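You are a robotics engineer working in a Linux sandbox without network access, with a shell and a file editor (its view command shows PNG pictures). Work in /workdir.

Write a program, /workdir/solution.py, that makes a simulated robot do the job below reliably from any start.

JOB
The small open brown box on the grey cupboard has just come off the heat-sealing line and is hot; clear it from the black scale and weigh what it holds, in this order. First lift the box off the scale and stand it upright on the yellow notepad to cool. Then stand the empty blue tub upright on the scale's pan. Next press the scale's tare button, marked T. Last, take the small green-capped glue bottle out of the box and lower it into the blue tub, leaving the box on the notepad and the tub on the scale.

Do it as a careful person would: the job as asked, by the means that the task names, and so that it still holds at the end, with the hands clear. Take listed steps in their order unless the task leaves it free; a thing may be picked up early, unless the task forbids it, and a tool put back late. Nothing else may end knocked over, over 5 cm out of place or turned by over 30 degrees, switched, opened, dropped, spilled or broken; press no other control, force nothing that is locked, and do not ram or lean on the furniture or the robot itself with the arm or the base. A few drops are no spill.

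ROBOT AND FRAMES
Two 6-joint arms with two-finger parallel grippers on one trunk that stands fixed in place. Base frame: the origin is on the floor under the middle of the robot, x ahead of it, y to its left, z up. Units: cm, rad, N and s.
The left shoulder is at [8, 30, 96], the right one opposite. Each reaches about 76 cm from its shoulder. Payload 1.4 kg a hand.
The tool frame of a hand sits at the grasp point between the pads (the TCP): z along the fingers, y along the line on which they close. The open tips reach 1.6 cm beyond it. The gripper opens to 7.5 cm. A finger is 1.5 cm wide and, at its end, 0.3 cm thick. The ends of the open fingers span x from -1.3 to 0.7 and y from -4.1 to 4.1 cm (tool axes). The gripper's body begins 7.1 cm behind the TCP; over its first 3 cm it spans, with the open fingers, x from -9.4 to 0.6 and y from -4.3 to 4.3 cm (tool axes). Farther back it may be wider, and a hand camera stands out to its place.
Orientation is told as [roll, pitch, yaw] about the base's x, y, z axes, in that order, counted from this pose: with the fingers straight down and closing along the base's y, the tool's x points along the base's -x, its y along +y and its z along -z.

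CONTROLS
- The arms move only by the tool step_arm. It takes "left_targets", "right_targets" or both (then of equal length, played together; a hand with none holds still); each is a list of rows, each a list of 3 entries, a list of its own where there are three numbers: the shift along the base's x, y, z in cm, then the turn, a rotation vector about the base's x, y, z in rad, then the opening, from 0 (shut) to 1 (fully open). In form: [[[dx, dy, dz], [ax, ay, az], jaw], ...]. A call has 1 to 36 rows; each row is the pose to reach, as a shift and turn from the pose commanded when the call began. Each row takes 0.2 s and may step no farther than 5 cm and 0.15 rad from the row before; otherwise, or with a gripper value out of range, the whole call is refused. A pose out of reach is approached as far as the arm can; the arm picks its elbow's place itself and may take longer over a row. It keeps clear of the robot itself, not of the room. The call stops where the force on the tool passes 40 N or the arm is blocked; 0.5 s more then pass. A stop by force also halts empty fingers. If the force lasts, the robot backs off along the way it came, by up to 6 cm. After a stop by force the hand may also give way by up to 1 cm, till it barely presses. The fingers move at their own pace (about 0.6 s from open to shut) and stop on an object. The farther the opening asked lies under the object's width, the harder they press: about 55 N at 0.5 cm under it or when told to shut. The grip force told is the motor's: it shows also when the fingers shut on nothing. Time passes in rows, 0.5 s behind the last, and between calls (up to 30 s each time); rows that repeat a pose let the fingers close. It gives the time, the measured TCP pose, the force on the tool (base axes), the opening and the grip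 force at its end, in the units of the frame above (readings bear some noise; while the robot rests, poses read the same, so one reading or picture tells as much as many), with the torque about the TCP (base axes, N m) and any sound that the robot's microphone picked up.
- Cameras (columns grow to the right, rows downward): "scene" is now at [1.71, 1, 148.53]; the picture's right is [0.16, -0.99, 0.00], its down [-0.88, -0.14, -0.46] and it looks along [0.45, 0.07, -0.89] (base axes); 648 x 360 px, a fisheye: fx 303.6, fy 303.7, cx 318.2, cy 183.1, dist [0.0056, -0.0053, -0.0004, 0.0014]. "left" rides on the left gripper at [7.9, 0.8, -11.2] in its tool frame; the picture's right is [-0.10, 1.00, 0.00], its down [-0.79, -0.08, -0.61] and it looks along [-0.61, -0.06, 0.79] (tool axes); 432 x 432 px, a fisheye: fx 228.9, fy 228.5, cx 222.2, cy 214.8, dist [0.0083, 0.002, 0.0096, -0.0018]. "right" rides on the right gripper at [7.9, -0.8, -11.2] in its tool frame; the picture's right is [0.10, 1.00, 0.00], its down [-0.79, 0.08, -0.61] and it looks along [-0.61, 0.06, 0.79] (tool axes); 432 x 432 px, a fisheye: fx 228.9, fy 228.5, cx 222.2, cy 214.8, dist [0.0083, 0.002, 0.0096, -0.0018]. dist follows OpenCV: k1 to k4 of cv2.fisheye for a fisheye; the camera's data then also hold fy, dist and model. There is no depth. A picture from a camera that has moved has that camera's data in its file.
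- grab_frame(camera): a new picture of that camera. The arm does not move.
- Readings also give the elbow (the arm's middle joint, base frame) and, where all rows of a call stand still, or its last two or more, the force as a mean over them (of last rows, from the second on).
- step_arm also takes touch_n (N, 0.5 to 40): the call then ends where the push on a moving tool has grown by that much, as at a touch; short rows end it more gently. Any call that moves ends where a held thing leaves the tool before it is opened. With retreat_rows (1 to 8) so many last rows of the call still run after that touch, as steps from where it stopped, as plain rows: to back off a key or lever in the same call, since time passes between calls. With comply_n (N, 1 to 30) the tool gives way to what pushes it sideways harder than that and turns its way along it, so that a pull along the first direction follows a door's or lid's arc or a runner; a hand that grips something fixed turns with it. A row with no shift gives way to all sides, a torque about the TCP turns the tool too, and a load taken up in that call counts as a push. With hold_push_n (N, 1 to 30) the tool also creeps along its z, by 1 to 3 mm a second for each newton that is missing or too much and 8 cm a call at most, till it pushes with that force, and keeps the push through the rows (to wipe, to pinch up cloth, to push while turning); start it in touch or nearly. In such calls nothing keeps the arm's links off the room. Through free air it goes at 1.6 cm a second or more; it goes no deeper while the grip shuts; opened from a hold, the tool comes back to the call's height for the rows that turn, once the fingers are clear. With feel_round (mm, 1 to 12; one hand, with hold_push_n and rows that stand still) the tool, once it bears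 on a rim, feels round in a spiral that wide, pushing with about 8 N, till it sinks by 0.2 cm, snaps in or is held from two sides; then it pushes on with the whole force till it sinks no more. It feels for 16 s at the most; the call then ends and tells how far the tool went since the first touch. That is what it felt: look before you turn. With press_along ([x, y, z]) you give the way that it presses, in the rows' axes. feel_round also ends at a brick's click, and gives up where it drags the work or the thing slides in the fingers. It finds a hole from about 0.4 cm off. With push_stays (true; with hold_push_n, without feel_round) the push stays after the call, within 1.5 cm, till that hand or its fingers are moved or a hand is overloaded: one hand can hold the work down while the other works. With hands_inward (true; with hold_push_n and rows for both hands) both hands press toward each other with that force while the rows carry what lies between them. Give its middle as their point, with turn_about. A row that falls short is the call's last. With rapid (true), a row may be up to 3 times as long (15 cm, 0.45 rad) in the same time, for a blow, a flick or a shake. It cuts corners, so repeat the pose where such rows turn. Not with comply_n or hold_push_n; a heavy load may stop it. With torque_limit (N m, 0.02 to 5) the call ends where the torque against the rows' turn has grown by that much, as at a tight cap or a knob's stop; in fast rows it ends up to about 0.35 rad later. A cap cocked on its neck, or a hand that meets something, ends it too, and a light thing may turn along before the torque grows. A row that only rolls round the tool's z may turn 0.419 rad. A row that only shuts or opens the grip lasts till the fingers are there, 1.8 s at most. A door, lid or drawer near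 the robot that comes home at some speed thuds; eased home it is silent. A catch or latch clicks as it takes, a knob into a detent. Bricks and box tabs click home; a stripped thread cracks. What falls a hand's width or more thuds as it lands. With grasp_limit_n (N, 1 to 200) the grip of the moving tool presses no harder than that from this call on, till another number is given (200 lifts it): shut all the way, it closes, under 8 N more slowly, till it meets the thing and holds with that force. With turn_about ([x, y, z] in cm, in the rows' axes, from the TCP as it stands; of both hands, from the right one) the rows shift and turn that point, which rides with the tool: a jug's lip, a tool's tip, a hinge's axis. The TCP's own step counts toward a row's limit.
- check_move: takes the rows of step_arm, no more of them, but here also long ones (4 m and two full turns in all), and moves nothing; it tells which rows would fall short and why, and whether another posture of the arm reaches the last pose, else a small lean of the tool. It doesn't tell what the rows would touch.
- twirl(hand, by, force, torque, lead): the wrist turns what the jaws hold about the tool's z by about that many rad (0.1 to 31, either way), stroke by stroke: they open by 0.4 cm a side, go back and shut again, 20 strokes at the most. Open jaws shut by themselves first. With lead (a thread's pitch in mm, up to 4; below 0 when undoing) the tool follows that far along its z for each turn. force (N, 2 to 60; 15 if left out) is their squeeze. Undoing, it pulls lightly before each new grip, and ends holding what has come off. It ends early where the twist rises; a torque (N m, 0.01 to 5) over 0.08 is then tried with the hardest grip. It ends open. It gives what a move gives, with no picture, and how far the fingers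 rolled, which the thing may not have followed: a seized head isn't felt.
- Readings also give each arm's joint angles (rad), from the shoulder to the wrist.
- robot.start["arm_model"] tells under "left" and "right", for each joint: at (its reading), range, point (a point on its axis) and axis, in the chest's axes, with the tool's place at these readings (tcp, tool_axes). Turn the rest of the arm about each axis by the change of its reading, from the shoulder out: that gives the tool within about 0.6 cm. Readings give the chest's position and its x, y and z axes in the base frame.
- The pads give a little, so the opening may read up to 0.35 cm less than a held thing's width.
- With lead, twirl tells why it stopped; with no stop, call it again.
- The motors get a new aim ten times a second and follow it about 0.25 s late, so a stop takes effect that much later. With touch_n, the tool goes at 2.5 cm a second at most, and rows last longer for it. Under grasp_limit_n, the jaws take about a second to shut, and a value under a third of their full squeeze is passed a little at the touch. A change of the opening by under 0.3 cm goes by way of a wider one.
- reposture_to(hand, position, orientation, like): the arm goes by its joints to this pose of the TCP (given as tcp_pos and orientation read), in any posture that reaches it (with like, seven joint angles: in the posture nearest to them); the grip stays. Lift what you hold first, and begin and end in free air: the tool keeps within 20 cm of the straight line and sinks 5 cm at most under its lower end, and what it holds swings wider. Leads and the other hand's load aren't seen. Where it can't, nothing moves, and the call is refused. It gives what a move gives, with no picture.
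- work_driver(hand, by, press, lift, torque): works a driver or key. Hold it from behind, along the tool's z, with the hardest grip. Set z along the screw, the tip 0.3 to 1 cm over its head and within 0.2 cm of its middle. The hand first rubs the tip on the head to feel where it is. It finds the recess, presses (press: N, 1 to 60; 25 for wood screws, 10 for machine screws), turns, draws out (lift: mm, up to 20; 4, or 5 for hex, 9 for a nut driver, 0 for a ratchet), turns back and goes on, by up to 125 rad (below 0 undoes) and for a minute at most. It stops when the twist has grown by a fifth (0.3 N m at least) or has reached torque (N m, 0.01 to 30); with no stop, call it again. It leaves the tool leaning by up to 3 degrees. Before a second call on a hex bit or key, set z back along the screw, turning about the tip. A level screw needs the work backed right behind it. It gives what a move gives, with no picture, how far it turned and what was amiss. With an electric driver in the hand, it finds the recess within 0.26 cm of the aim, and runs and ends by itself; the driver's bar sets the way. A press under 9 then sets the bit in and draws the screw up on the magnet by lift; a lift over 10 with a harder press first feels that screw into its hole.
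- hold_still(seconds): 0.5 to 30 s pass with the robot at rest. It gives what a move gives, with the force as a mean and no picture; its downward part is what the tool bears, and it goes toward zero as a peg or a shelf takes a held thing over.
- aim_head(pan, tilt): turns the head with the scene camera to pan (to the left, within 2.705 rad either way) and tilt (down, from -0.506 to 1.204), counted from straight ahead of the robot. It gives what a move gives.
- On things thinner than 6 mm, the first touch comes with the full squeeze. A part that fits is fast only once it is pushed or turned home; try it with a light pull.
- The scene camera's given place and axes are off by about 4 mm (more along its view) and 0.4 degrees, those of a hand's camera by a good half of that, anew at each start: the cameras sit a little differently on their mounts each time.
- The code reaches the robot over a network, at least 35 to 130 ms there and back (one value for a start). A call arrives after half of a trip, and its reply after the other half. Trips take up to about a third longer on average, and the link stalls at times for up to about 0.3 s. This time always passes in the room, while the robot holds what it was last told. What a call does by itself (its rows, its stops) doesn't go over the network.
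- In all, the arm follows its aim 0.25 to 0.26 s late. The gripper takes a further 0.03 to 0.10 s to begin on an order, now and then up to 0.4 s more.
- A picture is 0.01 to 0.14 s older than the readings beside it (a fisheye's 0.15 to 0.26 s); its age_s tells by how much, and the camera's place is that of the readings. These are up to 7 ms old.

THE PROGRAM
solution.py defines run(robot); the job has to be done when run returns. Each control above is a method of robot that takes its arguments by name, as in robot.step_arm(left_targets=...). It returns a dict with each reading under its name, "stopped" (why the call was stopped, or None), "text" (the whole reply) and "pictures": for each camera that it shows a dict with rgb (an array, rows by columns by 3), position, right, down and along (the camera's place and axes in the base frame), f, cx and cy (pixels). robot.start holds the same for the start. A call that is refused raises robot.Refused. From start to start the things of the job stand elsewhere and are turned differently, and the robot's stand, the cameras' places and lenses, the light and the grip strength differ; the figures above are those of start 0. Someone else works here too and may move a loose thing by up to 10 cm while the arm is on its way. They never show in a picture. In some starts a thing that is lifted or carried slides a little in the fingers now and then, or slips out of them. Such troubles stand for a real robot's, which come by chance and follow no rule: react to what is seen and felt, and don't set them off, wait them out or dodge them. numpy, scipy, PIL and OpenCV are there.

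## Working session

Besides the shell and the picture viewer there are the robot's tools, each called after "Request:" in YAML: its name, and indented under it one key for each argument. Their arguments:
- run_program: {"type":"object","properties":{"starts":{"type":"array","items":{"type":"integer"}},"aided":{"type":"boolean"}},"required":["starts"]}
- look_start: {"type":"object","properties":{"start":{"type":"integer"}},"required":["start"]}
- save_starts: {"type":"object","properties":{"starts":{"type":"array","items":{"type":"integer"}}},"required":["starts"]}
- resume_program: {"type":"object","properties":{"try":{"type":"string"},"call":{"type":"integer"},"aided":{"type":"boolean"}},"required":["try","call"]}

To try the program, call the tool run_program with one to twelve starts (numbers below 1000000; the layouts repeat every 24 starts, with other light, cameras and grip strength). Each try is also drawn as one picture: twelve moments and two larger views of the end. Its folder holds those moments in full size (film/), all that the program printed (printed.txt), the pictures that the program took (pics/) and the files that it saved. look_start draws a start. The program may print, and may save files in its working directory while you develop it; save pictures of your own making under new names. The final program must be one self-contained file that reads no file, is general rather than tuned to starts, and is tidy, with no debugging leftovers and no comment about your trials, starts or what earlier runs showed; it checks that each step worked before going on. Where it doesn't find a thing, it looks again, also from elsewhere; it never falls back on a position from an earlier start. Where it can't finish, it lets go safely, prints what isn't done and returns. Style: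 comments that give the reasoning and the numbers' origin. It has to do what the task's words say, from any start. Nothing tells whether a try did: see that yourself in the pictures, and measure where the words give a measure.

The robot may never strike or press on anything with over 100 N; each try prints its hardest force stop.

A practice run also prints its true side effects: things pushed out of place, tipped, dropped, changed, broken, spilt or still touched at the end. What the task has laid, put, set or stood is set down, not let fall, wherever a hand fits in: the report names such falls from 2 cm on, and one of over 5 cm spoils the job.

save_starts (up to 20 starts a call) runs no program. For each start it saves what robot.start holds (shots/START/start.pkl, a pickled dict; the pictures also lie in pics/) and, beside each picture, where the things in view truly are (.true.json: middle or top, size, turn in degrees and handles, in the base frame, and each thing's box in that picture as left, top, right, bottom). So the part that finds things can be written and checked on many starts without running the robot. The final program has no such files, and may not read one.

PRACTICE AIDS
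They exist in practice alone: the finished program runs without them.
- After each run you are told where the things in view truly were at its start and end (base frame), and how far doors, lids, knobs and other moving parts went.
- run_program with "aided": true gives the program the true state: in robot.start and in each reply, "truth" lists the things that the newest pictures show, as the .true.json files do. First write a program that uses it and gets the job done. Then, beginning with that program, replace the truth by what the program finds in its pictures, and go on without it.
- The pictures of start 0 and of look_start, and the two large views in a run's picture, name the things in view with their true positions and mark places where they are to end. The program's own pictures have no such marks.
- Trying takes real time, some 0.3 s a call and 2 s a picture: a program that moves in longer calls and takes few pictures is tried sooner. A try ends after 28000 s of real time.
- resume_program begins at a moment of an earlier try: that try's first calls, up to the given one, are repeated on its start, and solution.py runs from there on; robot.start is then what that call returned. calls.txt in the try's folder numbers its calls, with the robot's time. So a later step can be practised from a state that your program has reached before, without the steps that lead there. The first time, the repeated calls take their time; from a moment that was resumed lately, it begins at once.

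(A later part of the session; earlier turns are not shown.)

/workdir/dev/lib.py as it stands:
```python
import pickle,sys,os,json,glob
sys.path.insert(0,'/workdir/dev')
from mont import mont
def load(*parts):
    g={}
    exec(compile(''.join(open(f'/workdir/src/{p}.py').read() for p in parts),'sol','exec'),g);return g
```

```bash
cd /workdir; cat src/g_job.py
```

```text
# ------------------------------------------------------------------ the job

STEPS = {"box": "standing the box on the notepad", "tub": "standing the tub on the scale",
         "tare": "taring the scale", "bottle": "lowering the bottle into the tub"}
Held = namedtuple("Held", "arm name grip gap origin")
FREE, CARRY, FINE = 1.0, 3.0, 8.0           # paces: 1 is about 15 cm a second on average
EMPTY = 0.08                                # shut fingers read up to 0.04 cm, a pinched wall 0.15 or more
PINCHED = {"box": (EMPTY, 0.9), "tub": (EMPTY, 1.1), "bottle": (1.9, 3.4)}      # openings that mean a hold
HEAD_AIMS = [(0.1, 0.75), (-0.15, 0.85), (0.35, 0.65)]      # pan and tilt; each shows the whole top
ZERO_WIDTH = 3.3                            # the display's "0 g" is 2.7 cm wide, and each digit adds 1.15


class Setback(Exception):
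    """A step did not go as planned. The job looks again and goes on from what it sees."""


def parked(arm):
    """Beside the head's view of the cupboard, and well before its front edge."""
    return pose([34, 44 * arm.side, 106], leaning(0.9, 0.0))


def lookout(arm, world, tool, gap):
    """A pose behind and above a grip, from which the hand's camera sees into things."""
    ahead = unit(tool[:3, 2] * [1, 1, 0])
    home = homeward(arm, tool)
    over = max(np.arccos(-tool[2, 2]) - rad(46), 0)
    for rise, back, dip in itertools.product((8, 6.5, 5), (8, 11), (over, over / 2, 0)):
        at = nudged(tool, np.r_[rise * UP + back * unit(home - 2 * ahead), dip * np.cross(UP, ahead)])
        if np.isfinite(arm.strain(at)) and clearance(world, put(at, hand_points(gap))) > 1.5:
            return at
    return shifted(tool, 5 * UP + 9 * home)


def backed_off(world, tool, gap, room):
    """The tool drawn out of a grip, half upward and half along its fingers, till it is over all rims."""
    way = unit(UP - tool[:3, 2])
    filled = [(SHAPES[name], inv(world[name])) for name in world.keys() & SKINS.keys()]
    for far in np.arange(0, 12, 0.25):
        points = put(shifted(tool, far * way), hand_points(gap))
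        if all(solid.gap(put(frame, points)).min() > room for solid, frame in filled):
            break
    return shifted(tool, far * way)


class Job:
    def __init__(self, robot):
        self.robot, self.arms = robot, [Arm("left"), Arm("right")]
        self.world, self.grey, self.seen, self.missed = {}, {}, set(), set()
        self.held, self.heard, self.tared, self.presses = None, "", False, 0
        self.left, self.head_aims = list(STEPS), itertools.cycle(HEAD_AIMS)
        for arm in self.arms:
            arm.note(robot.start)
            arm.aimed = arm.read

    # ---- moving

    def call(self, control, **arguments):
        reply = getattr(self.robot, control)(**arguments)
        self.heard = str(reply.get("heard"))
        for arm in self.arms:
            arm.note(reply)
        if self.held:
            self.follow()
        return reply

    def follow(self):
        """The held thing and its content go with the hand; once the fingers are shut, it has fallen."""
        arm, name, grip = self.held[:3]
        at = arm.at() @ inv(grip)
        if arm.gap < PINCHED[name][0]:
            print(f"The {name} has slipped out of the fingers.")
            self.held, at = None, at_rest(self.world, name, standing(*at[:2, 3], TABLE + 2, yaw_of(at))).at
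        change = at @ inv(self.world[name])
        for rider in riders(self.world, name):
            self.world[rider] = change @ self.world[rider]

    def steer(self, arm, change, pace):
        """Moves the arm's aim along a straight line, starting and ending softly.

        Near the straight arm a short way takes a wide swing of the elbow, and that makes the soft
        arm bounce. So the aim stays short of it, and the rows are spaced by the joints' angles too.
        """
        end = nudged(arm.aimed, change) @ arm.error
        change = change + np.r_[max(arm.posture(end).span - SPAN_MOST, 0) * homeward(arm, end), 0, 0, 0]
        shares = np.linspace(0, 1, 41)
        angles = arm.posture(np.array([nudged(arm.aimed, share * change) for share in shares]) @ arm.error)[2:]
        # At their fastest the rows step 1.57 times their mean: 4.7 cm or 0.12 rad.
        plain = max(norm(change[:3]) / 3.0, norm(change[3:]) / 0.075, 1e-6) / 40
        efforts = np.r_[0, np.cumsum(np.maximum(np.abs(np.diff(angles)).max(0) / 0.1, plain))]
        count = int(pace * efforts[-1]) + 2
        parts = -(-count // 36)
        eased = (1 - np.cos(np.linspace(0, np.pi, -(-count // parts) + 1))) / 2
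        for part in range(parts):
            marks = np.interp((part + eased) / parts * efforts[-1], efforts, shares)
            steps = np.outer(marks[1:] - marks[0], change)
            rows = [[step[:3].tolist(), step[3:].tolist(), arm.jaw / FULL_GAP] for step in steps]
            held = self.held
            stopped = self.call("step_arm", **{arm.name + "_targets": rows})["stopped"]
            arm.aimed = arm.read if stopped else nudged(arm.aimed, steps[-1])
            if stopped or self.held is not held:
                raise Setback(f"The {arm.name} arm's move was cut short ({stopped or 'its load is gone'}).")

    def go(self, arm, path, pace):
        """Places are aimed at from where the tool reads, which takes out the friction's lag.

        Turns are not: chasing the sticky wrist would only throw the fingertips about.
        """
        for target in path:
            self.steer(arm, np.r_[(arm.reading_for(target) - arm.read)[:3, 3], arm.turn_toward(target)], pace)
            self.check_free(arm)

    def check_free(self, arm):
        """The soft arm gives way long before it feels much: a touch shows as more lag than friction makes.

        Friction leaves the free tool up to 0.8 cm aside of its aim, 0.9 over, 2.4 under and 3.5 degrees off.
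        """
        lag = arm.lag()
        if norm(lag[:2]) > 1.7 or not -3.8 < lag[2] < 2.0 or norm(lag[3:]) > rad(6):
            raise Setback(f"The {arm.name} hand is held up.")

    def settle(self, arm, target, aside, high):
        """Nudges the aim until the tool is within these distances of the target's place."""
        for _ in range(5):
            off = (target - arm.at())[:3, 3]
            off[2] *= abs(off[2]) > high
            if norm(off) < aside:
                break
            self.steer(arm, np.r_[0.8 * off, 0, 0, 0], FINE)
            self.check_free(arm)

    def creep(self, arm, target):
        """Goes in short steps, each aimed anew, so that friction can't take the tool off its line."""
        self.go(arm, dense([arm.at(), target], 1.3)[1:], FINE / 2)

    def ease(self, arm):
        """Takes back what the aim lies sideways or downward beyond the tool, so that it stops pressing."""
        lag = arm.lag()
        self.steer(arm, np.r_[lag[:2], max(lag[2], 0), lag[3:] * (norm(lag[3:]) > rad(4))], FREE)

    def travel(self, arm, target, pace=FREE):
        way = free_way(arm, self.world, arm.at(), target, arm.jaw)
        if way is None:
            raise Setback(f"There is no free way for the {arm.name} hand.")
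        self.go(arm, way.poses, pace)

    def set_jaws(self, arm, gap, step=FULL_GAP):
        """Steps of under 0.3 cm would make the jaws open wider first."""
        count = max(int(abs(gap - arm.jaw) / step), 1)
        gaps = list(np.linspace(arm.jaw, gap, count + 1)[1:]) + [gap]
        arm.jaw, arm.sag = gap, np.zeros(3)
        self.call("step_arm", **{arm.name + "_targets": [[[0, 0, 0], [0, 0, 0], g / FULL_GAP] for g in gaps]})

    def park(self, arm):
        """Draws a hand out from among the things, empty, and takes it out of the head's view."""
        if not arm.jaw and arm.gap > EMPTY:             # fingers that lost a thing may have caught on it
            self.held = None
            self.set_jaws(arm, arm.gap + 1.5, 0.45)
        target = parked(arm)
        if norm((arm.at() - target)[:3, 3]) > 4:
            way = None
            if self.world:
                self.creep(arm, backed_off(self.world, arm.at(), arm.jaw, 1.5))
                way = free_way(arm, self.world, arm.at(), target, arm.jaw)
            self.go(arm, way.poses if way else [shifted(arm.at(), 4 * UP + 8 * homeward(arm, arm.at())), target], FREE)

    # ---- looking

    def look(self, arm=None):
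        """Takes the head's picture and a hand's, and corrects what is known of hand and things."""
        held = self.held
        self.call("hold_still", seconds=0.5)            # pictures are up to 0.26 s old
        if self.held is not held:
            raise Setback("The hand is empty.")
        pictures = {}
        for camera in ("scene", arm.name) if arm else ("scene",):
            pictures[camera] = self.robot.grab_frame(camera=camera)["pictures"][camera]
        scene = Scene(self.arms, self.world, pictures, self.grey, self.held)
        self.seen, self.missed = scene.explain()
        self.world = scene.world()
        if "bottle" in self.world and "bottle" not in scene.carried:
            self.world["bottle"] = at_rest(self.world, "bottle", self.world["bottle"]).at
        if arm:
            marks = np.array([[0, 0]] + [score[1] for name, score in scene.scores.items() if name not in scene.carried])
            if self.held or surplus(marks, 0) > 25:
                arm.correct(scene.hands[arm.name].at, surplus(marks, 0.65) > 25)
        if self.held:
            self.held = self.held._replace(grip=inv(self.world[self.held.name]) @ arm.at())
        return scene

    def watch(self, arm, *needed):
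        """A look on the way: nothing may have been moved, and what is needed must not be gone."""
        before = dict(self.world)
        scene = self.look(arm)
        for name in [name for name in THINGS if name not in scene.carried]:
            change = change_between(before[name], self.world[name])
            moved = max(norm(change[:3]), 10 * abs(np.sin(change[5])) * (name != "bottle")) > (1.5 if name in needed else 3)
            if moved or (name in needed and name in self.missed):
                raise Setback(f"The {name} is not where it was.")
        return scene

    def overlook(self, arm):
        """Shows a hand's camera the scale from a safe distance or, till that is found, the top straight ahead."""
        if not arm.known():
            mount = mount_of(arm, self.robot.grab_frame(camera=arm.name)["pictures"][arm.name])
            arm.mount = arm.mount if mount is None else mount
        target = self.world["scale"][:3, 3] if "scale" in self.world else np.array([60.0, 0, TABLE])
        place = np.array([target[0] - 19, target[1] + np.clip(30 * arm.side - target[1], -16, 16), 107])
        tool = pose(place, leaning(rad(42), np.arctan2(*(target - place)[1::-1]) * 0.7))
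        self.travel(arm, shifted(tool, max(arm.posture(tool).span - 48, 0) * homeward(arm, tool)))
        scene = self.look(arm)
        self.park(arm)
        return scene

    def survey(self):
        """Finds the things with the arms out of the way, if need be with the head turned or by a hand.

        The bottle may be hidden in the box; it is looked for when its turn comes.
        """
        for arm in self.arms:
            self.park(arm)
        unseen = set(THINGS) - {"bottle"}
        for eye in [None] * len(HEAD_AIMS) + self.arms:
            self.overlook(eye) if eye else self.look()
            unseen -= self.seen
            if not unseen:
                return
            self.turn_head()
        raise Setback("Not found: " + ", ".join(sorted(unseen)) + ".")

    def turn_head(self):
        pan, tilt = next(self.head_aims)
        self.call("aim_head", pan=pan, tilt=tilt)

    # ---- moving a thing

    def plan(self, name, takers):
        move = plan_move(self.arms, self.world, name, takers)
        if move is None:
            raise Setback(f"No grip of the {name} is in reach.")
        if abs(move.gap - move.arm.jaw) > 0.1:
            self.set_jaws(move.arm, move.gap)
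        return move

    def take(self, name):
        """Closes in on a thing, looking after each stage, and grips it. Returns its goal."""
        move = self.plan(name, self.arms)
        arm = move.arm
        self.travel(arm, lookout(arm, self.world, self.world[name] @ move.grip, move.gap))
        self.watch(arm, name)
        move = self.plan(name, [arm])

        def aim(room=None):
            tool = self.world[name] @ move.grip
            return backed_off(self.world, tool, move.gap, room) if room else tool

        # The hand stops 2.2 and 0.7 cm over the rims, each time by more than the last look can be off.
        # Jaws that shut off centre would push the thing over, and the slim bottle most easily.
        aside = 0.15 if name == "bottle" else 0.25
        sighted = name in self.seen
        self.travel(arm, aim(2.2), CARRY)
        self.watch(arm, name)
        if not sighted and name not in self.seen:
            raise Setback(f"The {name} is not to be seen.")
        self.creep(arm, aim(0.7))
        self.settle(arm, aim(0.7), 0.25, 0.5)
        self.watch(arm, name)
        self.settle(arm, aim(0.7), aside, 0.6)
        self.creep(arm, aim())
        self.settle(arm, aim(), aside, 0.3)
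        self.watch(arm, name)
        self.settle(arm, aim(), aside + 0.05, 0.45)
        self.set_jaws(arm, 0.0, 0.45)
        if not PINCHED[name][0] < arm.gap < PINCHED[name][1]:
            self.set_jaws(arm, move.gap, 0.45)
            raise Setback(f"The fingers did not close on the {name}.")
        self.held = Held(arm, name, inv(self.world[name]) @ arm.at(), move.gap, self.world[name])
        return move.goal

    def lift(self):
        """Takes the held thing up and out of what it stands in, unless it is free already."""
        arm, name, grip = self.held[:3]
        start = self.world[name]
        source = holder_at(self.world, name, start)
        feet = put(start, FEET[name])
        lacking = 1 - (feet[:, 2] - levels_under(self.world, feet)).min() / 2
        shares = np.linspace(0, 1, 5)[1:] if source else [min(lacking, 1)]
        if source and is_tipped(start):
            # Its foot has to swing off one wall before its cap may leave the other.
            upright = way_out(arm, start, grip, source, 0.0)
            self.creep(arm, shifted(arm.at(), 1.5 * UP))
            self.creep(arm, nudged(arm.at(), np.r_[1.2 * UP, change_between(arm.at(), upright)[3:] / 3]))
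            self.creep(arm, upright)
        if shares[-1] > 0.2:
            path = [way_out(arm, start, grip, source, share) for share in shares]
            self.go(arm, path, FINE)
            if (path[-1] - arm.at())[2, 3] > 0.4:
                self.go(arm, path[-1:], FINE)

    def level(self):
        """Turns a lifted container upright, as the tall bottle in it falls over at little more than 5 degrees."""
        arm, name, grip = self.held[:3]
        # After a rise, some 40 % of the wrist's lag is friction; the rest is the load's and stays.
        arm.sag = 0.6 * arm.lag()[3:] @ arm.read[:3, :3]
        tool = pose(arm.at()[:3, 3], turn(yaw_of(self.world[name]) * UP) @ grip[:3, :3])
        if not np.isfinite(arm.strain(tool, SPAN_MOST)):
            return arm.at()
        self.go(arm, [tool], FINE)
        return tool

    def deliver(self, goal=None):
        """Carries the held thing to the goal, else to the best place in reach, and sets it down."""
        arm, name, grip = self.held[:3]
        self.lift()
        self.watch(arm)
        if name in CONTAINERS and self.held.grip[2, 3] > max(CONTAINERS[name].height, grip[2, 3] + 0.35):
            print(f"The {name} has sunk to the fingertips; it is put back for a new grip.")
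            goal = self.held.origin
        start = self.level() if name in CONTAINERS else arm.at()
        way = goal is not None and carrying_way(arm, self.world, name, start, self.held.grip, goal)
        if not way:
            move = plan_move(self.arms, self.world, name, [arm], self.held.grip)
            goal = move.goal if move else self.held.origin
            way = carrying_way(arm, self.world, name, start, self.held.grip, goal)
        if not way:
            raise Setback(f"There is no free way for the {name}.")
        support = support_of(self.world, name, goal)
        local = inv(self.world.get(support, np.eye(4))) @ goal

        def place():
            return self.world.get(support, np.eye(4)) @ local

        def aim(share):
            return way_out(arm, place(), self.held.grip, holder_at(self.world, name, place()), share)

        self.go(arm, way.poses[:-1] + [shifted(way.poses[-1], 0.5 * UP)], CARRY)
        self.watch(arm, support)
        self.settle(arm, aim(1), 0.3, 1.2)
        self.go(arm, [aim(share) for share in ((0.8, 0.55, 0.3, 0.12) if support in CONTAINERS else (0.65,))], FINE)
        self.watch(arm)
        self.set_down(place())

    def set_down(self, goal):
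        """Lowers the held thing upright onto its place until it sinks no more, and lets go."""
        arm, name, grip, gap = self.held[:4]
        self.settle(arm, shifted(goal, 1.2 * UP) @ grip, 0.2, 1.2)
        # It stands once two steps of 0.4 cm near the goal have hardly sunk it, or once the tool is
        # farther over its aim than friction can hold it. The aim then rises to take off that press.
        stalled = 0
        for _ in range(16):
            off, was = (goal @ grip - arm.at())[:3, 3], arm.read[2, 3]
            self.steer(arm, np.r_[0.6 * off[:2] * (off[2] < -0.5), -0.4, arm.turn_toward(goal @ grip)], FINE)
            stalled = stalled + 1 if off[2] > -0.6 and was - arm.read[2, 3] < 0.12 else 0
            if stalled == 2 or arm.lag()[2] > 1.7:
                break
        self.steer(arm, np.r_[0, 0, 0.7, 0, 0, 0], FINE)
        self.held = None
        self.set_jaws(arm, max(gap, 4.0) if name == "bottle" else gap, 0.45)

    # ---- the scale

    def face_scale(self):
        """Brings shut fingers over the T key. Returns the arm, and its pose at some height over the key."""
        arm, grip = plan_press(self.arms, self.world)

        def aim(height, back=0):
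            return shifted(self.world["scale"] @ grip, [-back, 0, height])

        self.set_jaws(arm, 0.0)
        self.travel(arm, aim(7, 3))
        return arm, aim

    def shows_zero(self, arm):
        width = lettering_width(self.look(arm).views[1], self.world["scale"])
        if width is None:
            raise Setback("The display can't be read.")
        return width < ZERO_WIDTH

    def tare(self):
        """Presses the T key with the shut fingertips; the display must then show a single digit."""
        arm, aim = self.face_scale()
        self.watch(arm, "scale")
        self.go(arm, [aim(3)], CARRY)
        self.watch(arm, "scale")
        self.creep(arm, aim(0.8))
        self.watch(arm, "scale")
        self.settle(arm, aim(0.8), 0.15, 0.5)
        # The arm yields about 0.5 cm per newton; each further press is a little firmer.
        self.presses, clicked = self.presses + 1, False
        for _ in range(12):
            off = (aim(0) - arm.at())[:3, 3]
            self.steer(arm, np.r_[0.6 * off[:2], -0.7, 0, 0, 0], FINE / 2)
            if clicked or arm.lag()[2] > min(2 + self.presses, 5):
                break
            clicked = "click" in self.heard             # one more step then takes the key home
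        self.ease(arm)
        self.go(arm, [aim(3), aim(7, 3)], CARRY)
        self.tared = self.shows_zero(arm)
        if not self.tared:
            raise Setback("The display does not show 0 g.")

    def bottle_weighs(self):
        """Whether the scale bears the bottle, for when the tub's walls hide it from the head."""
        arm = self.face_scale()[0]
        zero = self.shows_zero(arm)
        self.park(arm)
        return not zero

    # ---- the whole

    def steps_left(self):
        """What is still to do as things stand, in the task's order."""
        world = self.world
        # A box on the notepad is moved again if the bottle is out of reach there, but not elsewhere on it.
        awkward = (np.isinf(bottle_prices(self.arms, world, world["box"][None], on_pan(world["scale"], [0]), 0.2)).any()
                   and goals_for(self.arms, world, "box")[1].min() < OUT_OF_REACH)
        done = {"box": margin_on("pad", world["pad"], "box", world["box"]) > -0.3 and not awkward,
                "tub": margin_on("scale", world["scale"], "tub", world["tub"]) > -0.3,
                "tare": self.tared,
                "bottle": holder_of(world, world["bottle"]) == "tub" and ("bottle" in self.seen or self.bottle_weighs())}
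        return [step for step in STEPS if not done[step]]

    def advance(self):
        """Does what is due as things now stand."""
        if self.held:
            # While something else is lost from sight, the load goes back so that the head can search.
            self.deliver(self.held.origin if self.missed - {"bottle"} else None)
        self.survey()
        for arm in self.arms:
            if not arm.known():
                self.overlook(arm)
        self.left = self.steps_left()
        if self.left[:1] == ["tare"]:
            self.tare()
        elif self.left:
            if self.left[0] == "tub" and "bottle" in self.left:
                self.tared = False                      # the tare has to follow the tub
            self.deliver(self.take(self.left[0]))

    def attempt(self, action, *arguments):
        """Tells whether an action went through. After a setback no hand is left pressing on anything."""
        try:
            action(*arguments)
            return True
        except (Setback, self.robot.Refused) as reason:
            print("Setback:", reason)
            for arm in self.arms:
                with contextlib.suppress(Setback, self.robot.Refused):
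                    self.ease(arm)
            return False

    def give_up(self):
        """Stands a held thing back where it came from, or else where it is, and clears the hands."""
        if self.held:
            self.attempt(self.deliver, self.held.origin)
        if self.held:
            self.attempt(self.set_down, at_rest(self.world, self.held.name, self.world[self.held.name]).at)
        for arm in self.arms:
            self.attempt(self.park, arm)
        print("Not done: " + "; ".join(STEPS[step] for step in self.left) + ".")

    def work(self):
        self.turn_head()
        setbacks = 0
        for _ in range(24):                             # four steps, and room for new grips and setbacks
            setbacks += not self.attempt(self.advance)
            if not self.left:
                print("Done: the box is on the notepad, and the bottle is in the tub on the tared scale.")
                return
            if setbacks > 7:
                break
        self.give_up()


def run(robot):
    Job(robot).work()
```

```bash
cd /workdir; cat src/d_arm.py; cat dev/replay.py dev/rp.sh dev/see.py; nproc
```

```text
# ------------------------------------------------------------------ the arms
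# Lengths from robot.start["arm_model"]: the arm swings about x = 6, y = +-30, and its shoulder lies
# 2 cm farther out at z = 96. The wrist's three axes: pitch, 7.4 cm on a sideways bend, and roll.

UPPER_ARM, FOREARM, FOREARM_SET = 26.4, 25.22, 0.24
WRIST_DROP, WRIST_IN_TOOL = 7.4, np.array([-4.4, 0.0, -16.63])
SPAN_PLANNED, SPAN_MOST = 51.0, 51.35       # shoulder to wrist; the straight arm has 51.6
FULL_GAP = 7.5
STRAIGHT_DOWN = np.diag([-1.0, 1.0, -1.0])
ZEROS_OFF = rad([0.7, 2.5, 3, 3, 1.6, 2])   # how far the joints' zeros may be off
LOOK_OFF = np.array([0.5] * 3 + [0.009] * 3)    # and a hand's pose as a picture shows it
Posture = namedtuple("Posture", "span joint fold flex bend roll")

# A finger is a wedge with a straight lower edge (tool x = 0.7), here with its inner face at y = 0.
FINGER = np.vstack([block([0.7, -0.7], [0, 0.3], [1.5]), block([0.7, -7.0], [0, 2.4], [-5.4]),
                    block([0.7, -9.4], [0, 2.4], [-7.1])])
FINGERTIP = np.array([0.5, 0, 1.55])       # lowest point of the shut fingers when they lean
FINGER_POINTS = along_edges(FINGER, [(0, 2)] + [(k, k + 4) for k in range(8)], 0.4)
PALM = block([0.7, -9.4], [-5, 5], [-7.1, -10])
MOTOR = block([-1.2, -7.6], [-3.2, 3.2], [-10, -20])
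CAMERA = block([5.8, 8.8], [-2, 2], [-10, -13])
BODY_POINTS = np.vstack([along_edges(part, [(a, a ^ bit) for a in range(8) for bit in (1, 2, 4) if a & bit], 1.5)
                         for part in (PALM, MOTOR, CAMERA)] + [np.linspace([-2, 0, -11.5], [6, 0, -11.5], 8)])
HAND_SOLIDS = [Solid(PALM), Solid(MOTOR), Solid(block([-2, 9], [-1.5, 1.5], [-10, -13]))]
FINGER_SOLIDS = {side: Solid(FINGER * [1, side, 1]) for side in (1, -1)}


def hand_points(gap):
    finger = FINGER_POINTS + [0, gap / 2, 0]
    return np.vstack([finger, finger * [1, -1, 1], BODY_POINTS])


def leaning(pitch, yaw):
    """Tool axes with level jaws, the fingers raised by pitch from straight down toward yaw."""
    pitch, yaw = np.broadcast_arrays(pitch, yaw)
    return turn(yaw[..., None] * UP) @ turn(pitch[..., None] * [0, -1.0, 0]) @ STRAIGHT_DOWN


def between(a, b, share):
    return nudged(a, share * change_between(a, b))


def dense(path, step=1.0):
    """The poses on the straight ways through path, at most step cm or step / 15 rad apart."""
    out = [path[0]]
    for a, b in zip(path, path[1:]):
        change = change_between(a, b)
        count = int(max(norm(change[:3]), 15 * norm(change[3:])) / step) + 1
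        out += [between(a, b, (k + 1) / count) for k in range(count)]
    return np.array(out)


class Arm:
    """One arm. Poses are true ones: the motors' reading times the error that the cameras found.

    Most of that error acts as if the joints' zeros were off. Learned as such, it is also known
    for postures that no picture has shown yet.
    """

    def __init__(self, name):
        self.name, self.side = name, 1 if name == "left" else -1
        self.axle = np.array([6.0, 30.0 * self.side, 96.0])
        self.read, self.aimed, self.elbow = np.eye(4), np.eye(4), np.zeros(3)
        self.gap, self.jaw, self.sag = FULL_GAP, FULL_GAP, np.zeros(3)
        self.error, self.rest, self.mount = np.eye(4), np.eye(4), np.eye(4)
        self.zeros, self.evidence = np.zeros(6), np.c_[np.diag(1 / ZEROS_OFF), np.zeros(6)]

    def note(self, reply):
        axes = Rotation.from_euler("xyz", reply[self.name + "_orientation"]).as_matrix()
        self.read = pose(reply[self.name + "_tcp_pos"], axes @ STRAIGHT_DOWN)
        self.gap = reply[self.name + "_finger_gap"]
        self.elbow = np.array(reply[self.name + "_elbow"])
        self.error = self.error_at(self.at())

    def at(self):
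        return self.read @ self.error

    def known(self):
        return len(self.evidence) > 6

    def twists(self, tool):
        """How the tool shifts and turns with each of the six joints."""
        posture, read = self.posture(tool), tool @ inv(self.error)
        out = unit((posture.joint - self.axle) * [1, 1, 0])
        across, shoulder = np.cross(UP, out), self.axle + 2 * out
        elbow = shoulder + UPPER_ARM * turn(-across * posture.fold / 2) @ unit(posture.joint - shoulder)
        wrist, along = put(read, WRIST_IN_TOOL[None])[0], read[:3, 2]
        axes = np.array([UP, across, across, across, unit(np.cross(across, along)), along])
        points = np.array([self.axle, shoulder, elbow, posture.joint, wrist, wrist])
        return np.c_[np.cross(axes, read[:3, 3] - points), axes].T

    def error_at(self, tool):
        return inv(tool) @ nudged(tool, self.twists(tool) @ self.zeros) @ self.rest

    def reading_for(self, tool):
        return tool @ inv(self.error_at(tool))

    def turn_toward(self, tool):
        """The turn of the aim that gives the tool these axes, although its load makes it sag."""
        return change_between(self.aimed, self.reading_for(tool))[3:] - tool[:3, :3] @ self.sag

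    def correct(self, true, sure):
        """Takes over where a picture shows the tool; a sure picture also tells about the zeros."""
        if sure:
            rows = np.c_[self.twists(true), change_between(self.read, true)] / LOOK_OFF[:, None]
            self.evidence = np.vstack([self.evidence, rows])
            self.zeros = np.linalg.lstsq(self.evidence[:, :6], self.evidence[:, 6], rcond=None)[0]
        self.error, self.rest = inv(self.read) @ true, np.eye(4)
        self.rest = inv(self.error_at(true)) @ self.error

    def lag(self):
        """How far the tool is from its aim, as a shift and a turn."""
        return change_between(self.aimed, self.read)

    def posture(self, tools):
        """For tool poses: the span, the first wrist joint's place, and the last four joints' angles."""
        tools = tools @ inv(self.error)
        x, z = tools[..., :3, 0], tools[..., :3, 2]
        wrist = tools[..., :3, 3] + tools[..., :3, :3] @ WRIST_IN_TOOL
        level = (wrist - self.axle) * [1, 1, 0]
        out = unit(level)
        pitch = np.arctan2((z * out).sum(-1), -z[..., 2])
        bend = np.arcsin(np.clip(np.cross(out, z)[..., 2], -1, 1))
        sin, cos = np.sin(pitch)[..., None], np.cos(pitch)[..., None]
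        unrolled = -cos * out - sin * UP
        roll = np.arctan2((np.cross(unrolled, x) * z).sum(-1), (unrolled * x).sum(-1))
        joint = wrist - WRIST_DROP * (sin * out - cos * UP)
        far, high = norm(level, axis=-1) - 2 - WRIST_DROP * sin[..., 0], joint[..., 2] - 96
        span = np.hypot(far, high)
        fold = 2 * np.arccos(np.minimum(span / (UPPER_ARM + FOREARM), 1))     # the links are about equal
        forearm = np.arctan2(high, far) - fold / 2
        return Posture(span, joint, fold, np.pi / 2 - pitch + forearm - FOREARM_SET, bend, roll)

    def strain(self, tools, longest=SPAN_PLANNED):
        """A price for tool poses: it grows as the arm straightens, and is endless out of reach."""
        span, _, _, flex, bend, roll = self.posture(tools)
        # The wrist's joints end at 1.54, 1.54 and 2.06 rad.
        fine = (span < longest) & (span > 14) & (np.abs(flex) < 1.45) & (np.abs(bend) < 1.25) & (np.abs(roll) < 1.95)
        price = 0.15 * np.maximum(span - 47, 0) ** 2 + 12 * np.maximum(span - 50.4, 0) + 0.4 * bend ** 2
        return np.where(fine, price, np.inf)

    def screens(self, hand):
        """The parts of this arm that can hide things, with the hand at the given body."""
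        joint = self.posture(self.at()).joint
        wrist = put(self.at(), WRIST_IN_TOOL[None])[0]
        stout, still = block(*[[-3.8, 3.8]] * 3), Body(np.eye(4))
        links = [([8, 30 * self.side, 96], self.elbow), (self.elbow, joint), (joint, wrist)]
        return ([(Solid(stout + a, stout + b), still, 1.5) for a, b in links]
                + [(solid, hand, 1.5) for solid in HAND_SOLIDS]
                + [(solid, Body(pose([0, side * self.gap / 2, 0]), parent=hand), 0.5)
                   for side, solid in FINGER_SOLIDS.items()])
"""replay.py RUN... [NAME=value ...]: the current estimator on logged runs"""
from lib import *
import io,contextlib,cv2
G=load('a_geom','b_things','c_vision','d_arm','e_plan','f_eyes','g_job')
for a in sys.argv[1:]:
    if '=' in a: exec(a,G)
globals().update(G);np.set_printoptions(precision=2,suppress=True,linewidth=200)
TN={"box":("small open box",6.1),"tub":("blue tub",4.4),"pad":("notepad",.4),"scale":("kitchen scale",.9),"bottle":("lid",9.9)}
try: HANDS={(d,x['call']):x for d,_,o in pickle.load(open('/workdir/dev/hands.pkl','rb')) for x in o}
except Exception: HANDS={}
class Stub:
    def __init__(s,log): s.log=log;s.start=log[0][2];s.i=0
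    def __getattr__(s,n):
        def call(**k):
            s.i+=1;assert s.log[s.i][0]==n,(s.i,n,s.log[s.i][0]);return s.log[s.i][2]
        return call
def replay(d,upto=9999,verbose=False):
    log,looks=pickle.load(open(d+'/log.pkl','rb'));lk=dict(looks);st=Stub(log);job=G['Job'](st);A={a.name:a for a in job.arms};out=[];bias=None;scene=None
    begins={c-len(v[2]):c for c,v in looks}
    while st.i<min(len(log)-1,upto):
        i=st.i+1;nm,a,r=log[i]
        if i in begins:
            c=begins[i];cams=lk[c][2];arm=A[cams[1]] if len(cams)>1 else None;prior=arm and arm.at()
            try: scene=job.look(arm)
            except Setback: st.i=c;continue
            T={t['name']:t for k in range(i,c+1) for t in log[k][2].get('truth',[])};E={}
            for n,(tn,h) in TN.items():
                if tn in T and n in job.world: E[n]=put(job.world[n],np.array([[0,0,h]]))[0]-T[tn]['centre']
            if bias is None: bias=np.mean([E[n] for n in E if n!='bottle'],0) if E else np.zeros(3)
            E={n:e-bias for n,e in E.items()};x=HANDS.get((d,c));good=x and x['good']>.85 and x['n']>40
            o=dict(d=os.path.basename(d),call=c,E=E,arm=arm and arm.name,held=job.held and job.held.name,missed=set(job.missed),seen=set(job.seen),scores=scene.scores,
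                prior=good and change_between(x['true'],prior),post=good and change_between(x['true'],arm.at()),
                lean=job.held and TN[job.held.name][0] in T and (np.degrees(lean_of(job.world[job.held.name])),T[TN[job.held.name][0]].get('tilt',0)))
            out.append(o)
            if verbose: print(c,o['arm'],o['held'],' '.join('%s%s[%s]%s'%(n[:3],'!' if n in job.missed else '' if n in job.seen else '?',','.join('%d:%d'%(p,100*q) for p,q in s),E[n].round(1) if n in E and norm(E[n])>.4 else '') for n,s in scene.scores.items()),np.round(o['lean'],1) if o['lean'] else '')
        elif nm=='grab_frame':
            st.i=i;arm=A[a['camera']];m=mount_of(arm,r['pictures'][arm.name]);arm.mount=arm.mount if m is None else m
        else:
            arm=nm=='step_arm' and A['left' if 'left_targets' in a else 'right'];rows=arm and a[arm.name+'_targets']
            if arm and job.held and job.held.arm is arm and rows[-1][2]>0: job.held=None
            job.call(nm,**a)
            if arm and rows[0][2]>0 and rows[-1][2]==0 and arm.gap>.08:
                n='bottle' if arm.gap>1.5 else min(('box','tub'),key=lambda n:gap_to(n,put(inv(job.world[n]),arm.at()[None,:3,3]))[0])
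                job.held=Held(arm,n,inv(job.world[n])@arm.at(),3,job.world[n])
    return out,job,scene
def runs_of(args):
    return sorted(sum([glob.glob('/workdir/runs/%s_start*'%r) if len(r)==3 and r[0]=='0' else [sorted(glob.glob('/workdir/runs/*_start%s'%r))[-1]] for r in args if '=' not in r and r!='-v'],[]))
def only_looks(d): return replay(d,verbose='-v' in sys.argv)[0]
if __name__=='__main__':
    import multiprocessing as mp
    with mp.Pool(1 if '-v' in sys.argv else 2) as p: O=sum(p.map(only_looks,runs_of(sys.argv[1:]),1),[])
    pickle.dump(O,open('/workdir/dev/replay.pkl','wb'))
    P=lambda v:np.percentile(v,[50,90,97,100]) if len(v) else ''
    print('looks',len(O))
    for n in TN: print(n,'rest',P([norm(o['E'][n]) for o in O if n in o['E'] and n!=o['held'] and not(n=='bottle' and o['held']=='box')]),'held',P([norm(o['E'][n]) for o in O if n in o['E'] and n==o['held']]))
    print('box-bottle',P([norm(o['E']['box']-o['E']['bottle']) for o in O if 'box' in o['E'] and 'bottle' in o['E'] and o['call']<100]))
    print('held-support',P([norm((o['E'][o['held']]-o['E'][s])) for o in O if o['held'] in o['E'] for s in [{'box':'pad','tub':'scale','bottle':'tub'}[o['held']]] if s in o['E']]))
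    print('lean err',P([abs(np.subtract(*o['lean'])) for o in O if o['lean'] and o['held']!='bottle']))
    for k in('prior','post'): print(k,'tilt',P([np.degrees(norm(o[k][3:5])) for o in O if np.ndim(o[k]) and o['call']>20]))
    print('missed',[(o['d'][9:],o['call'],*o['missed']) for o in O if o['missed']]);print('unseen in survey',[(o['d'][9:],o['call'],*(set(THINGS)-o['seen'])) for o in O if not o['arm'] and len(o['seen'])<5])
    L=[abs(np.subtract(*o['lean'])) for o in O if o['lean'] and o['held']=='bottle'];print('bottle lean err',P(L))
    print('hand-view share',{n:np.percentile([o['scores'][n][1,1] for o in O if o['arm'] and n in o['scores'] and o['scores'][n][1,0]>30],[2,10,25,50]).round(2).tolist() for n in TN})
#!/bin/bash
# rp.sh RUNS... [NAME=value]: replay in two processes
export OMP_NUM_THREADS=1; cd /workdir/dev; python3 replay.py "$@"
"""see.py RUN call... : redoes the looks that ended at these calls and draws them"""
from lib import *
import cv2
globals().update(load('a_geom','b_things','c_vision','d_arm','e_plan','f_eyes','g_job'))
np.set_printoptions(precision=2,suppress=True,linewidth=200)
def rundir(r): return r if os.path.isdir(r) else sorted(glob.glob(f'/workdir/runs/*_start{r}'))[-1]
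_c={}
def logs(run):
    run=rundir(run)
    if run not in _c: _c.clear();_c[run]=pickle.load(open(run+'/log.pkl','rb'))
    return _c[run]
def scene_of(run,call):
    log,looks=logs(run)
    av,world,cams,grey,held=dict(looks)[call]
    arms=[Arm('left'),Arm('right')]
    for a,v in zip(arms,av): vars(a).update(v)
    pics={c:log[call-len(cams)+1+i][2]['pictures'][c] for i,c in enumerate(cams)}
    held=held and Held(arms[held[0]=='right'],*(list(held[1:])+[0,0])[:4])
    truth={t['name']:t for i in range(len(cams)) for t in log[call-i][2].get('truth',[])}
    return Scene(arms,world,pics,dict(grey),held),arms,cams,truth
def draw(sc,v,s=1.5,crop=None):
    im=cv2.resize((255*(v.rgb[:,:,::-1]/255)**.7).astype(np.uint8),None,fx=s,fy=s,interpolation=cv2.INTER_CUBIC)
    for n,b in sc.bodies.items():
        for shape in shapes_of(n):
            pts,px,w=outline_in(v,shape,b,sc.screens(),.25)
            if len(px)<4: continue
            o,f=find_edges(v,shape,px,w,3)
            for p,ok in zip(px,f&(abs(o)<1.5)): cv2.circle(im,tuple(np.round(((p+.5)*s-.5)*4).astype(int)),3,(0,255,0) if ok else (0,0,255),-1,cv2.LINE_AA,2)
    if v.width==432: return im[:int(300*s)][::-1,::-1].copy()
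    return im
try: shapes_of
except NameError: shapes_of=lambda n:PARTS[n]
def redo(run,call):
    sc,arms,cams,truth=scene_of(run,call)
    return sc,sc.explain(),truth
if __name__=='__main__':
    # see.py START call[s] ... ; AT=col,row zooms on the head's picture
    ims=[];cx,cy=[int(v) for v in os.environ.get("AT","330,185").split(",")]
    for c in sys.argv[2:]:
        sc,res,truth=redo(sys.argv[1],int(c.rstrip('s')))
        print(c,res,{n:(b.world()[:3,3].round(1).tolist(),sc.scores[n].round(2).tolist()) for n,b in sc.bodies.items()})
        im=draw(sc,sc.views[0],6)[6*(cy-38):6*(cy+37),6*(cx-54):6*(cx+54)] if c.endswith('s') else draw(sc,sc.views[-1])
        cv2.putText(im,c,(5,20),0,.6,(0,255,255),2);ims.append(im)
    while len(ims)%2: ims.append(0*ims[0])
    cv2.imwrite('z.png',np.vstack([np.hstack(ims[i:i+2]) for i in range(0,len(ims),2)]))
2
```

```bash
cd /workdir/dev; export OMP_NUM_THREADS=1; cat runs_dummy 2>/dev/null; cat ../runs/028_start48012/trace.txt | head -120; python3 replay.py 48012 -v 2>&1 | head -60
```

```text
#7 -
#12 l dh0.0/0.0 lag[-0.   0.1  0.2]
#19 r dh0.0/0.0 lag[ 0.  -0.2  0.2]
#26 l dh1.7/1.7 lag[-0.1  0.2  0.2]
PLAN box left > [ 64.2 -13.7  82.8] gap 2.9 pitch 64 yaw -0 grip [-1.5 -4.  11.2] span 39.4/48.1 price 12.2
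#31 l dh0.8/0.5 box[0:0,139:97](-0.2 0.1 -0.0) lag[-0.  -0.1  0.8] off[-2.38 -0.05  5.2 ]/0
#36 l dh0.2/0.1 box[0:0,160:98](-0.1 0.1 -0.0) lag[-0.   0.   0.9] off[-1.98 -0.2   3.24]/1
#44 l dh0.2/0.2 box[0:0,212:99](-0.1 0.2 -0.0) lag[ 0.  -0.1  0.4] off[ 0.11 -0.07  0.  ]/0
#50 l dh0.3/0.2 box[0:0,213:99](0.0 0.2 -0.0 tilt3) lag[-0.3 -0.1 -2. ] off[0.15 0.03 0.05]/1 HELD z84.79 lean2.5 gap0.20 slid0.1/1
#58 l dh1.3/0.4 box[13:100,209:99](0.0 -0.0 -0.1 tilt2) lag[-0.2  0.2 -2. ] off[0.05 0.03 0.08]/1 HELD z84.23 lean1.7 gap0.20 slid0.1/0
#63 l dh0.2/0.1 box[13:100,209:99](0.0 0.2 -0.0 tilt2) lag[-0.   0.3 -2.1] off[0.06 0.04 0.04]/1 HELD z83.98 lean1.7 gap0.20 slid0.0/0
#82 - box[48:95](-0.6 0.4 -0.0)
#87 l dh0.7/0.6 box[48:95,0:0](-0.6 0.4 -0.0) tub[46:100,152:36](-0.2 -0.2 -0.0) lag[-0.1  0.1  0.6] off[20.43 54.6   4.21]/70
PLAN tub left > [65.4 16.3 83.8] gap 3.8 pitch 56 yaw 17 grip [-6.1  0.5  7.6] span 47.4/40.5 price 7.2
#91 l dh0.1/0.5 box[48:93,0:0](-0.6 0.4 -0.0) tub[4:50,170:98](-1.4 2.7 -0.0) lag[-0.2 -0.1  0.5] off[ -8.14 -10.36   5.1 ]/1
Setback: The tub is not where it was.
#97 - box[48:95](-0.6 0.4 -0.0) tub[46:100](-0.4 -0.2 -0.0)
#101 l dh0.1/0.2 box[48:93,0:0](-0.6 0.4 -0.0) tub[26:65,156:100](-1.5 2.9 -0.0) lag[-0.3  0.1  0.6] off[-9.21 -3.93  9.88]/2
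Setback: The tub is not where it was.
#107 - box[48:95](-0.6 0.4 -0.0) tub[46:100](-0.4 -0.2 -0.0)
#111 l dh0.0/0.1 box[48:93,0:0](-0.6 0.4 -0.0) tub[29:62,157:100](-1.6 3.0 -0.0) lag[-0.2  0.1  0.7] off[-8.91 -3.79  9.79]/2
Setback: The tub is not where it was.
#117 - box[48:93](-0.6 0.4 -0.0) tub[46:100](-0.4 -0.2 -0.0)
#121 l dh0.0/0.1 box[48:93,0:0](-0.6 0.4 -0.0) tub[29:62,156:100](-1.6 3.0 -0.0) lag[-0.2  0.2  0.5] off[-9.14 -3.66  9.77]/2
Setback: The tub is not where it was.
#127 - box[48:95](-0.6 0.4 -0.0) tub[46:100](-0.4 -0.2 -0.0)
#131 l dh0.0/0.2 box[48:93,0:0](-0.6 0.4 -0.0) tub[30:56,155:100](-1.6 3.0 -0.0) lag[-0.2  0.1  0.6] off[-9.32 -3.6   9.73]/2
Setback: The tub is not where it was.
#137 - box[48:93](-0.6 0.4 -0.0) tub[46:100](-0.4 -0.2 -0.0)
#141 l dh0.0/0.0 box[48:95,0:0](-0.6 0.4 -0.0) tub[27:62,157:100](-1.6 3.0 -0.0) lag[-0.1  0.1  0.7] off[-8.95 -3.95  9.93]/2
Setback: The tub is not where it was.
#147 - box[48:97](-0.6 0.4 -0.0) tub[46:100](-0.4 -0.2 -0.0)
#151 l dh0.1/0.1 box[48:93,0:0](-0.6 0.4 -0.0) tub[29:62,156:99](-1.6 3.0 -0.0) lag[-0.3  0.1  0.6] off[-9.2  -3.86  9.84]/2
Setback: The tub is not where it was.
#157 - box[48:95](-0.6 0.4 -0.0) tub[46:100](-0.4 -0.2 -0.0)
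#161 l dh0.0/0.0 box[48:93,0:0](-0.6 0.4 -0.0) tub[26:65,157:100](-1.6 3.0 -0.0) lag[-0.2 -0.   0.7] off[-9.14 -4.02  9.7 ]/2
Setback: The tub is not where it was.
Not done: standing the tub on the scale; taring the scale; lowering the bottle into the tub.
real 442 s, own 67 s
7 None None sca[45:97] pad[114:100][0.4 0.3 0. ] box[38:92][-0.4 -0.1  0. ] tub[53:100] bot[23:100] 
12 left None sca[45:97,60:98] pad[115:99,93:98][0.4 0.3 0. ] box[38:92,80:95] tub[16:100,88:100] bot[23:100,20:90] 
19 right None sca[41:97,53:100] pad[0:0,104:96] box[38:92,73:98] tub[53:100,44:100] bot[23:100,17:94] 
26 left None sca[31:100,69:100] pad[114:100,83:98] box[0:0,140:100] tub[0:0,73:100] bot[0:0,46:100] 
31 left None sca[14:100,36:100] pad[114:100,59:98] box[0:0,139:97] tub[4:100,39:94] bot?[0:0,0:0] 
36 left None sca[12:100,43:100] pad[114:100,63:100][0.3 0.2 0. ] box[0:0,160:98] tub[19:89,38:94] bot?[0:0,0:0] 
44 left None sca[11:100,53:100] pad[114:100,54:100][0.4 0.3 0. ] box[0:0,212:99] tub[24:95,5:100] bot?[0:0,0:0] 
50 left box sca[13:100,52:100] pad[114:100,63:98][0.4 0.3 0. ] box[0:0,213:99] tub[18:100,4:100] bot?[0:0,0:0] [2.5 3. ]
58 left box sca?[6:100,0:0] pad[65:100,36:100][0.4 0.3 0. ] box[13:100,209:99] tub[53:100,0:0] bot?[0:0,0:0] [1.7 2. ]
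63 left box sca[9:100,0:0] pad[63:100,35:100][0.4 0.3 0. ] box[13:100,209:99] tub[53:100,0:0] bot?[0:0,0:0] [1.7 2. ]
82 None None sca[66:98] pad[92:98][0.4 0.3 0. ] box[48:95][-0.4  0.5 -0. ] tub[53:100] bot[23:100][-0.2  0.4  0.1] 
87 left None sca[66:93,5:0] pad[92:98,0:0][0.4 0.3 0. ] box[48:95,0:0][-0.4  0.5 -0. ] tub[46:100,152:36] bot[23:100,0:0] 
91 left None sca[66:93,0:0] pad[92:98,0:0][0.4 0.3 0. ] box[48:93,0:0][-0.4  0.5 -0. ] bot[23:100,0:0][-0.2  0.4  0.1] tub[4:50,170:98][-1.3  2.7 -0. ] 
97 None None sca[66:98] pad[92:98][0.4 0.3 0. ] box[48:95][-0.5  0.5 -0. ] bot[23:100][-0.2  0.4  0.1] tub[46:100] 
101 left None sca[66:95,0:0] pad[92:98,0:0][0.4 0.3 0. ] box[48:93,0:0][-0.5  0.5 -0. ] bot[23:100,0:0] tub[26:65,156:100][-1.4  3.   0. ] 
107 None None sca[66:98] pad[92:98][0.4 0.3 0. ] box[48:95][-0.5  0.5 -0. ] bot[23:100] tub[46:100] 
111 left None sca[66:93,0:0] pad[92:98,0:0][0.4 0.3 0. ] box[48:93,0:0][-0.5  0.5 -0. ] bot[23:100,0:0] tub[29:62,157:100][-1.4  3.  -0. ] 
117 None None sca[66:98] pad[92:98][0.4 0.3 0. ] box[48:93][-0.5  0.5 -0. ] bot[23:100] tub[46:100] 
121 left None sca[66:95,0:0] pad[92:98,0:0][0.4 0.3 0. ] box[48:93,0:0][-0.5  0.5 -0. ] bot[23:100,0:0] tub[29:62,156:100][-1.4  3.   0. ] 
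127 None None sca[66:98] pad[92:98][0.4 0.3 0. ] box[48:95][-0.4  0.5 -0. ] bot[23:100] tub[46:100] 
131 left None sca[66:93,0:0] pad[92:98,0:0][0.4 0.3 0. ] box[48:93,0:0][-0.4  0.5 -0. ] bot[23:100,0:0] tub[30:56,155:100][-1.4  3.  -0. ] 
137 None None sca[66:98] pad[92:98][0.4 0.3 0. ] box[48:93][-0.5  0.5 -0. ] bot[23:100][-0.2  0.4  0.1] tub[46:100] 
141 left None sca[66:93,0:0] pad[92:98,0:0][0.4 0.3 0. ] box[48:95,0:0][-0.5  0.5 -0. ] bot[23:100,0:0] tub[27:62,157:100][-1.5  3.  -0. ] 
147 None None sca[66:98] pad[92:98][0.4 0.3 0. ] box[48:97][-0.4  0.5 -0. ] bot[23:100] tub[46:100] 
151 left None sca[66:93,0:0] pad[92:98,0:0][0.4 0.3 0. ] box[48:93,0:0][-0.5  0.5 -0. ] bot[23:100,0:0] tub[29:62,156:99][-1.4  3.   0. ] 
157 None None sca[66:98] pad[92:98][0.4 0.3 0. ] box[48:95][-0.5  0.5 -0. ] bot[23:100] tub[46:100] 
161 left None sca[66:93,0:0] pad[92:98,0:0][0.4 0.3 0. ] box[48:93,0:0][-0.5  0.5 -0. ] bot[23:100,0:0] tub[26:65,157:100][-1.4  3.  -0. ] 
looks 27
box rest [0.64 0.65 0.65 0.65] held [0.27 0.31 0.32 0.32]
tub rest [0.29 3.36 3.37 3.38] held 
pad rest [0.5  0.5  0.51 0.53] held 
scale rest [0.06 0.33 0.35 0.37] held 
bottle rest [0.39 0.41 0.42 0.42] held 
box-bottle [0.27 0.34 0.35 0.36]
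held-support [0.27 0.37 0.39 0.4 ]
lean err [0.29 0.49 0.53 0.54]
prior tilt 
post tilt 
missed []
unseen in survey []
bottle lean err 
hand-view share {'box': [0.95, 0.97, 0.98, 0.99], 'tub': [0.51, 0.95, 0.99, 1.0], 'pad': [0.96, 0.98, 0.98, 0.99], 'scale': [0.99, 0.99, 1.0, 1.0], 'bottle': [1.0, 1.0, 1.0, 1.0]}
```

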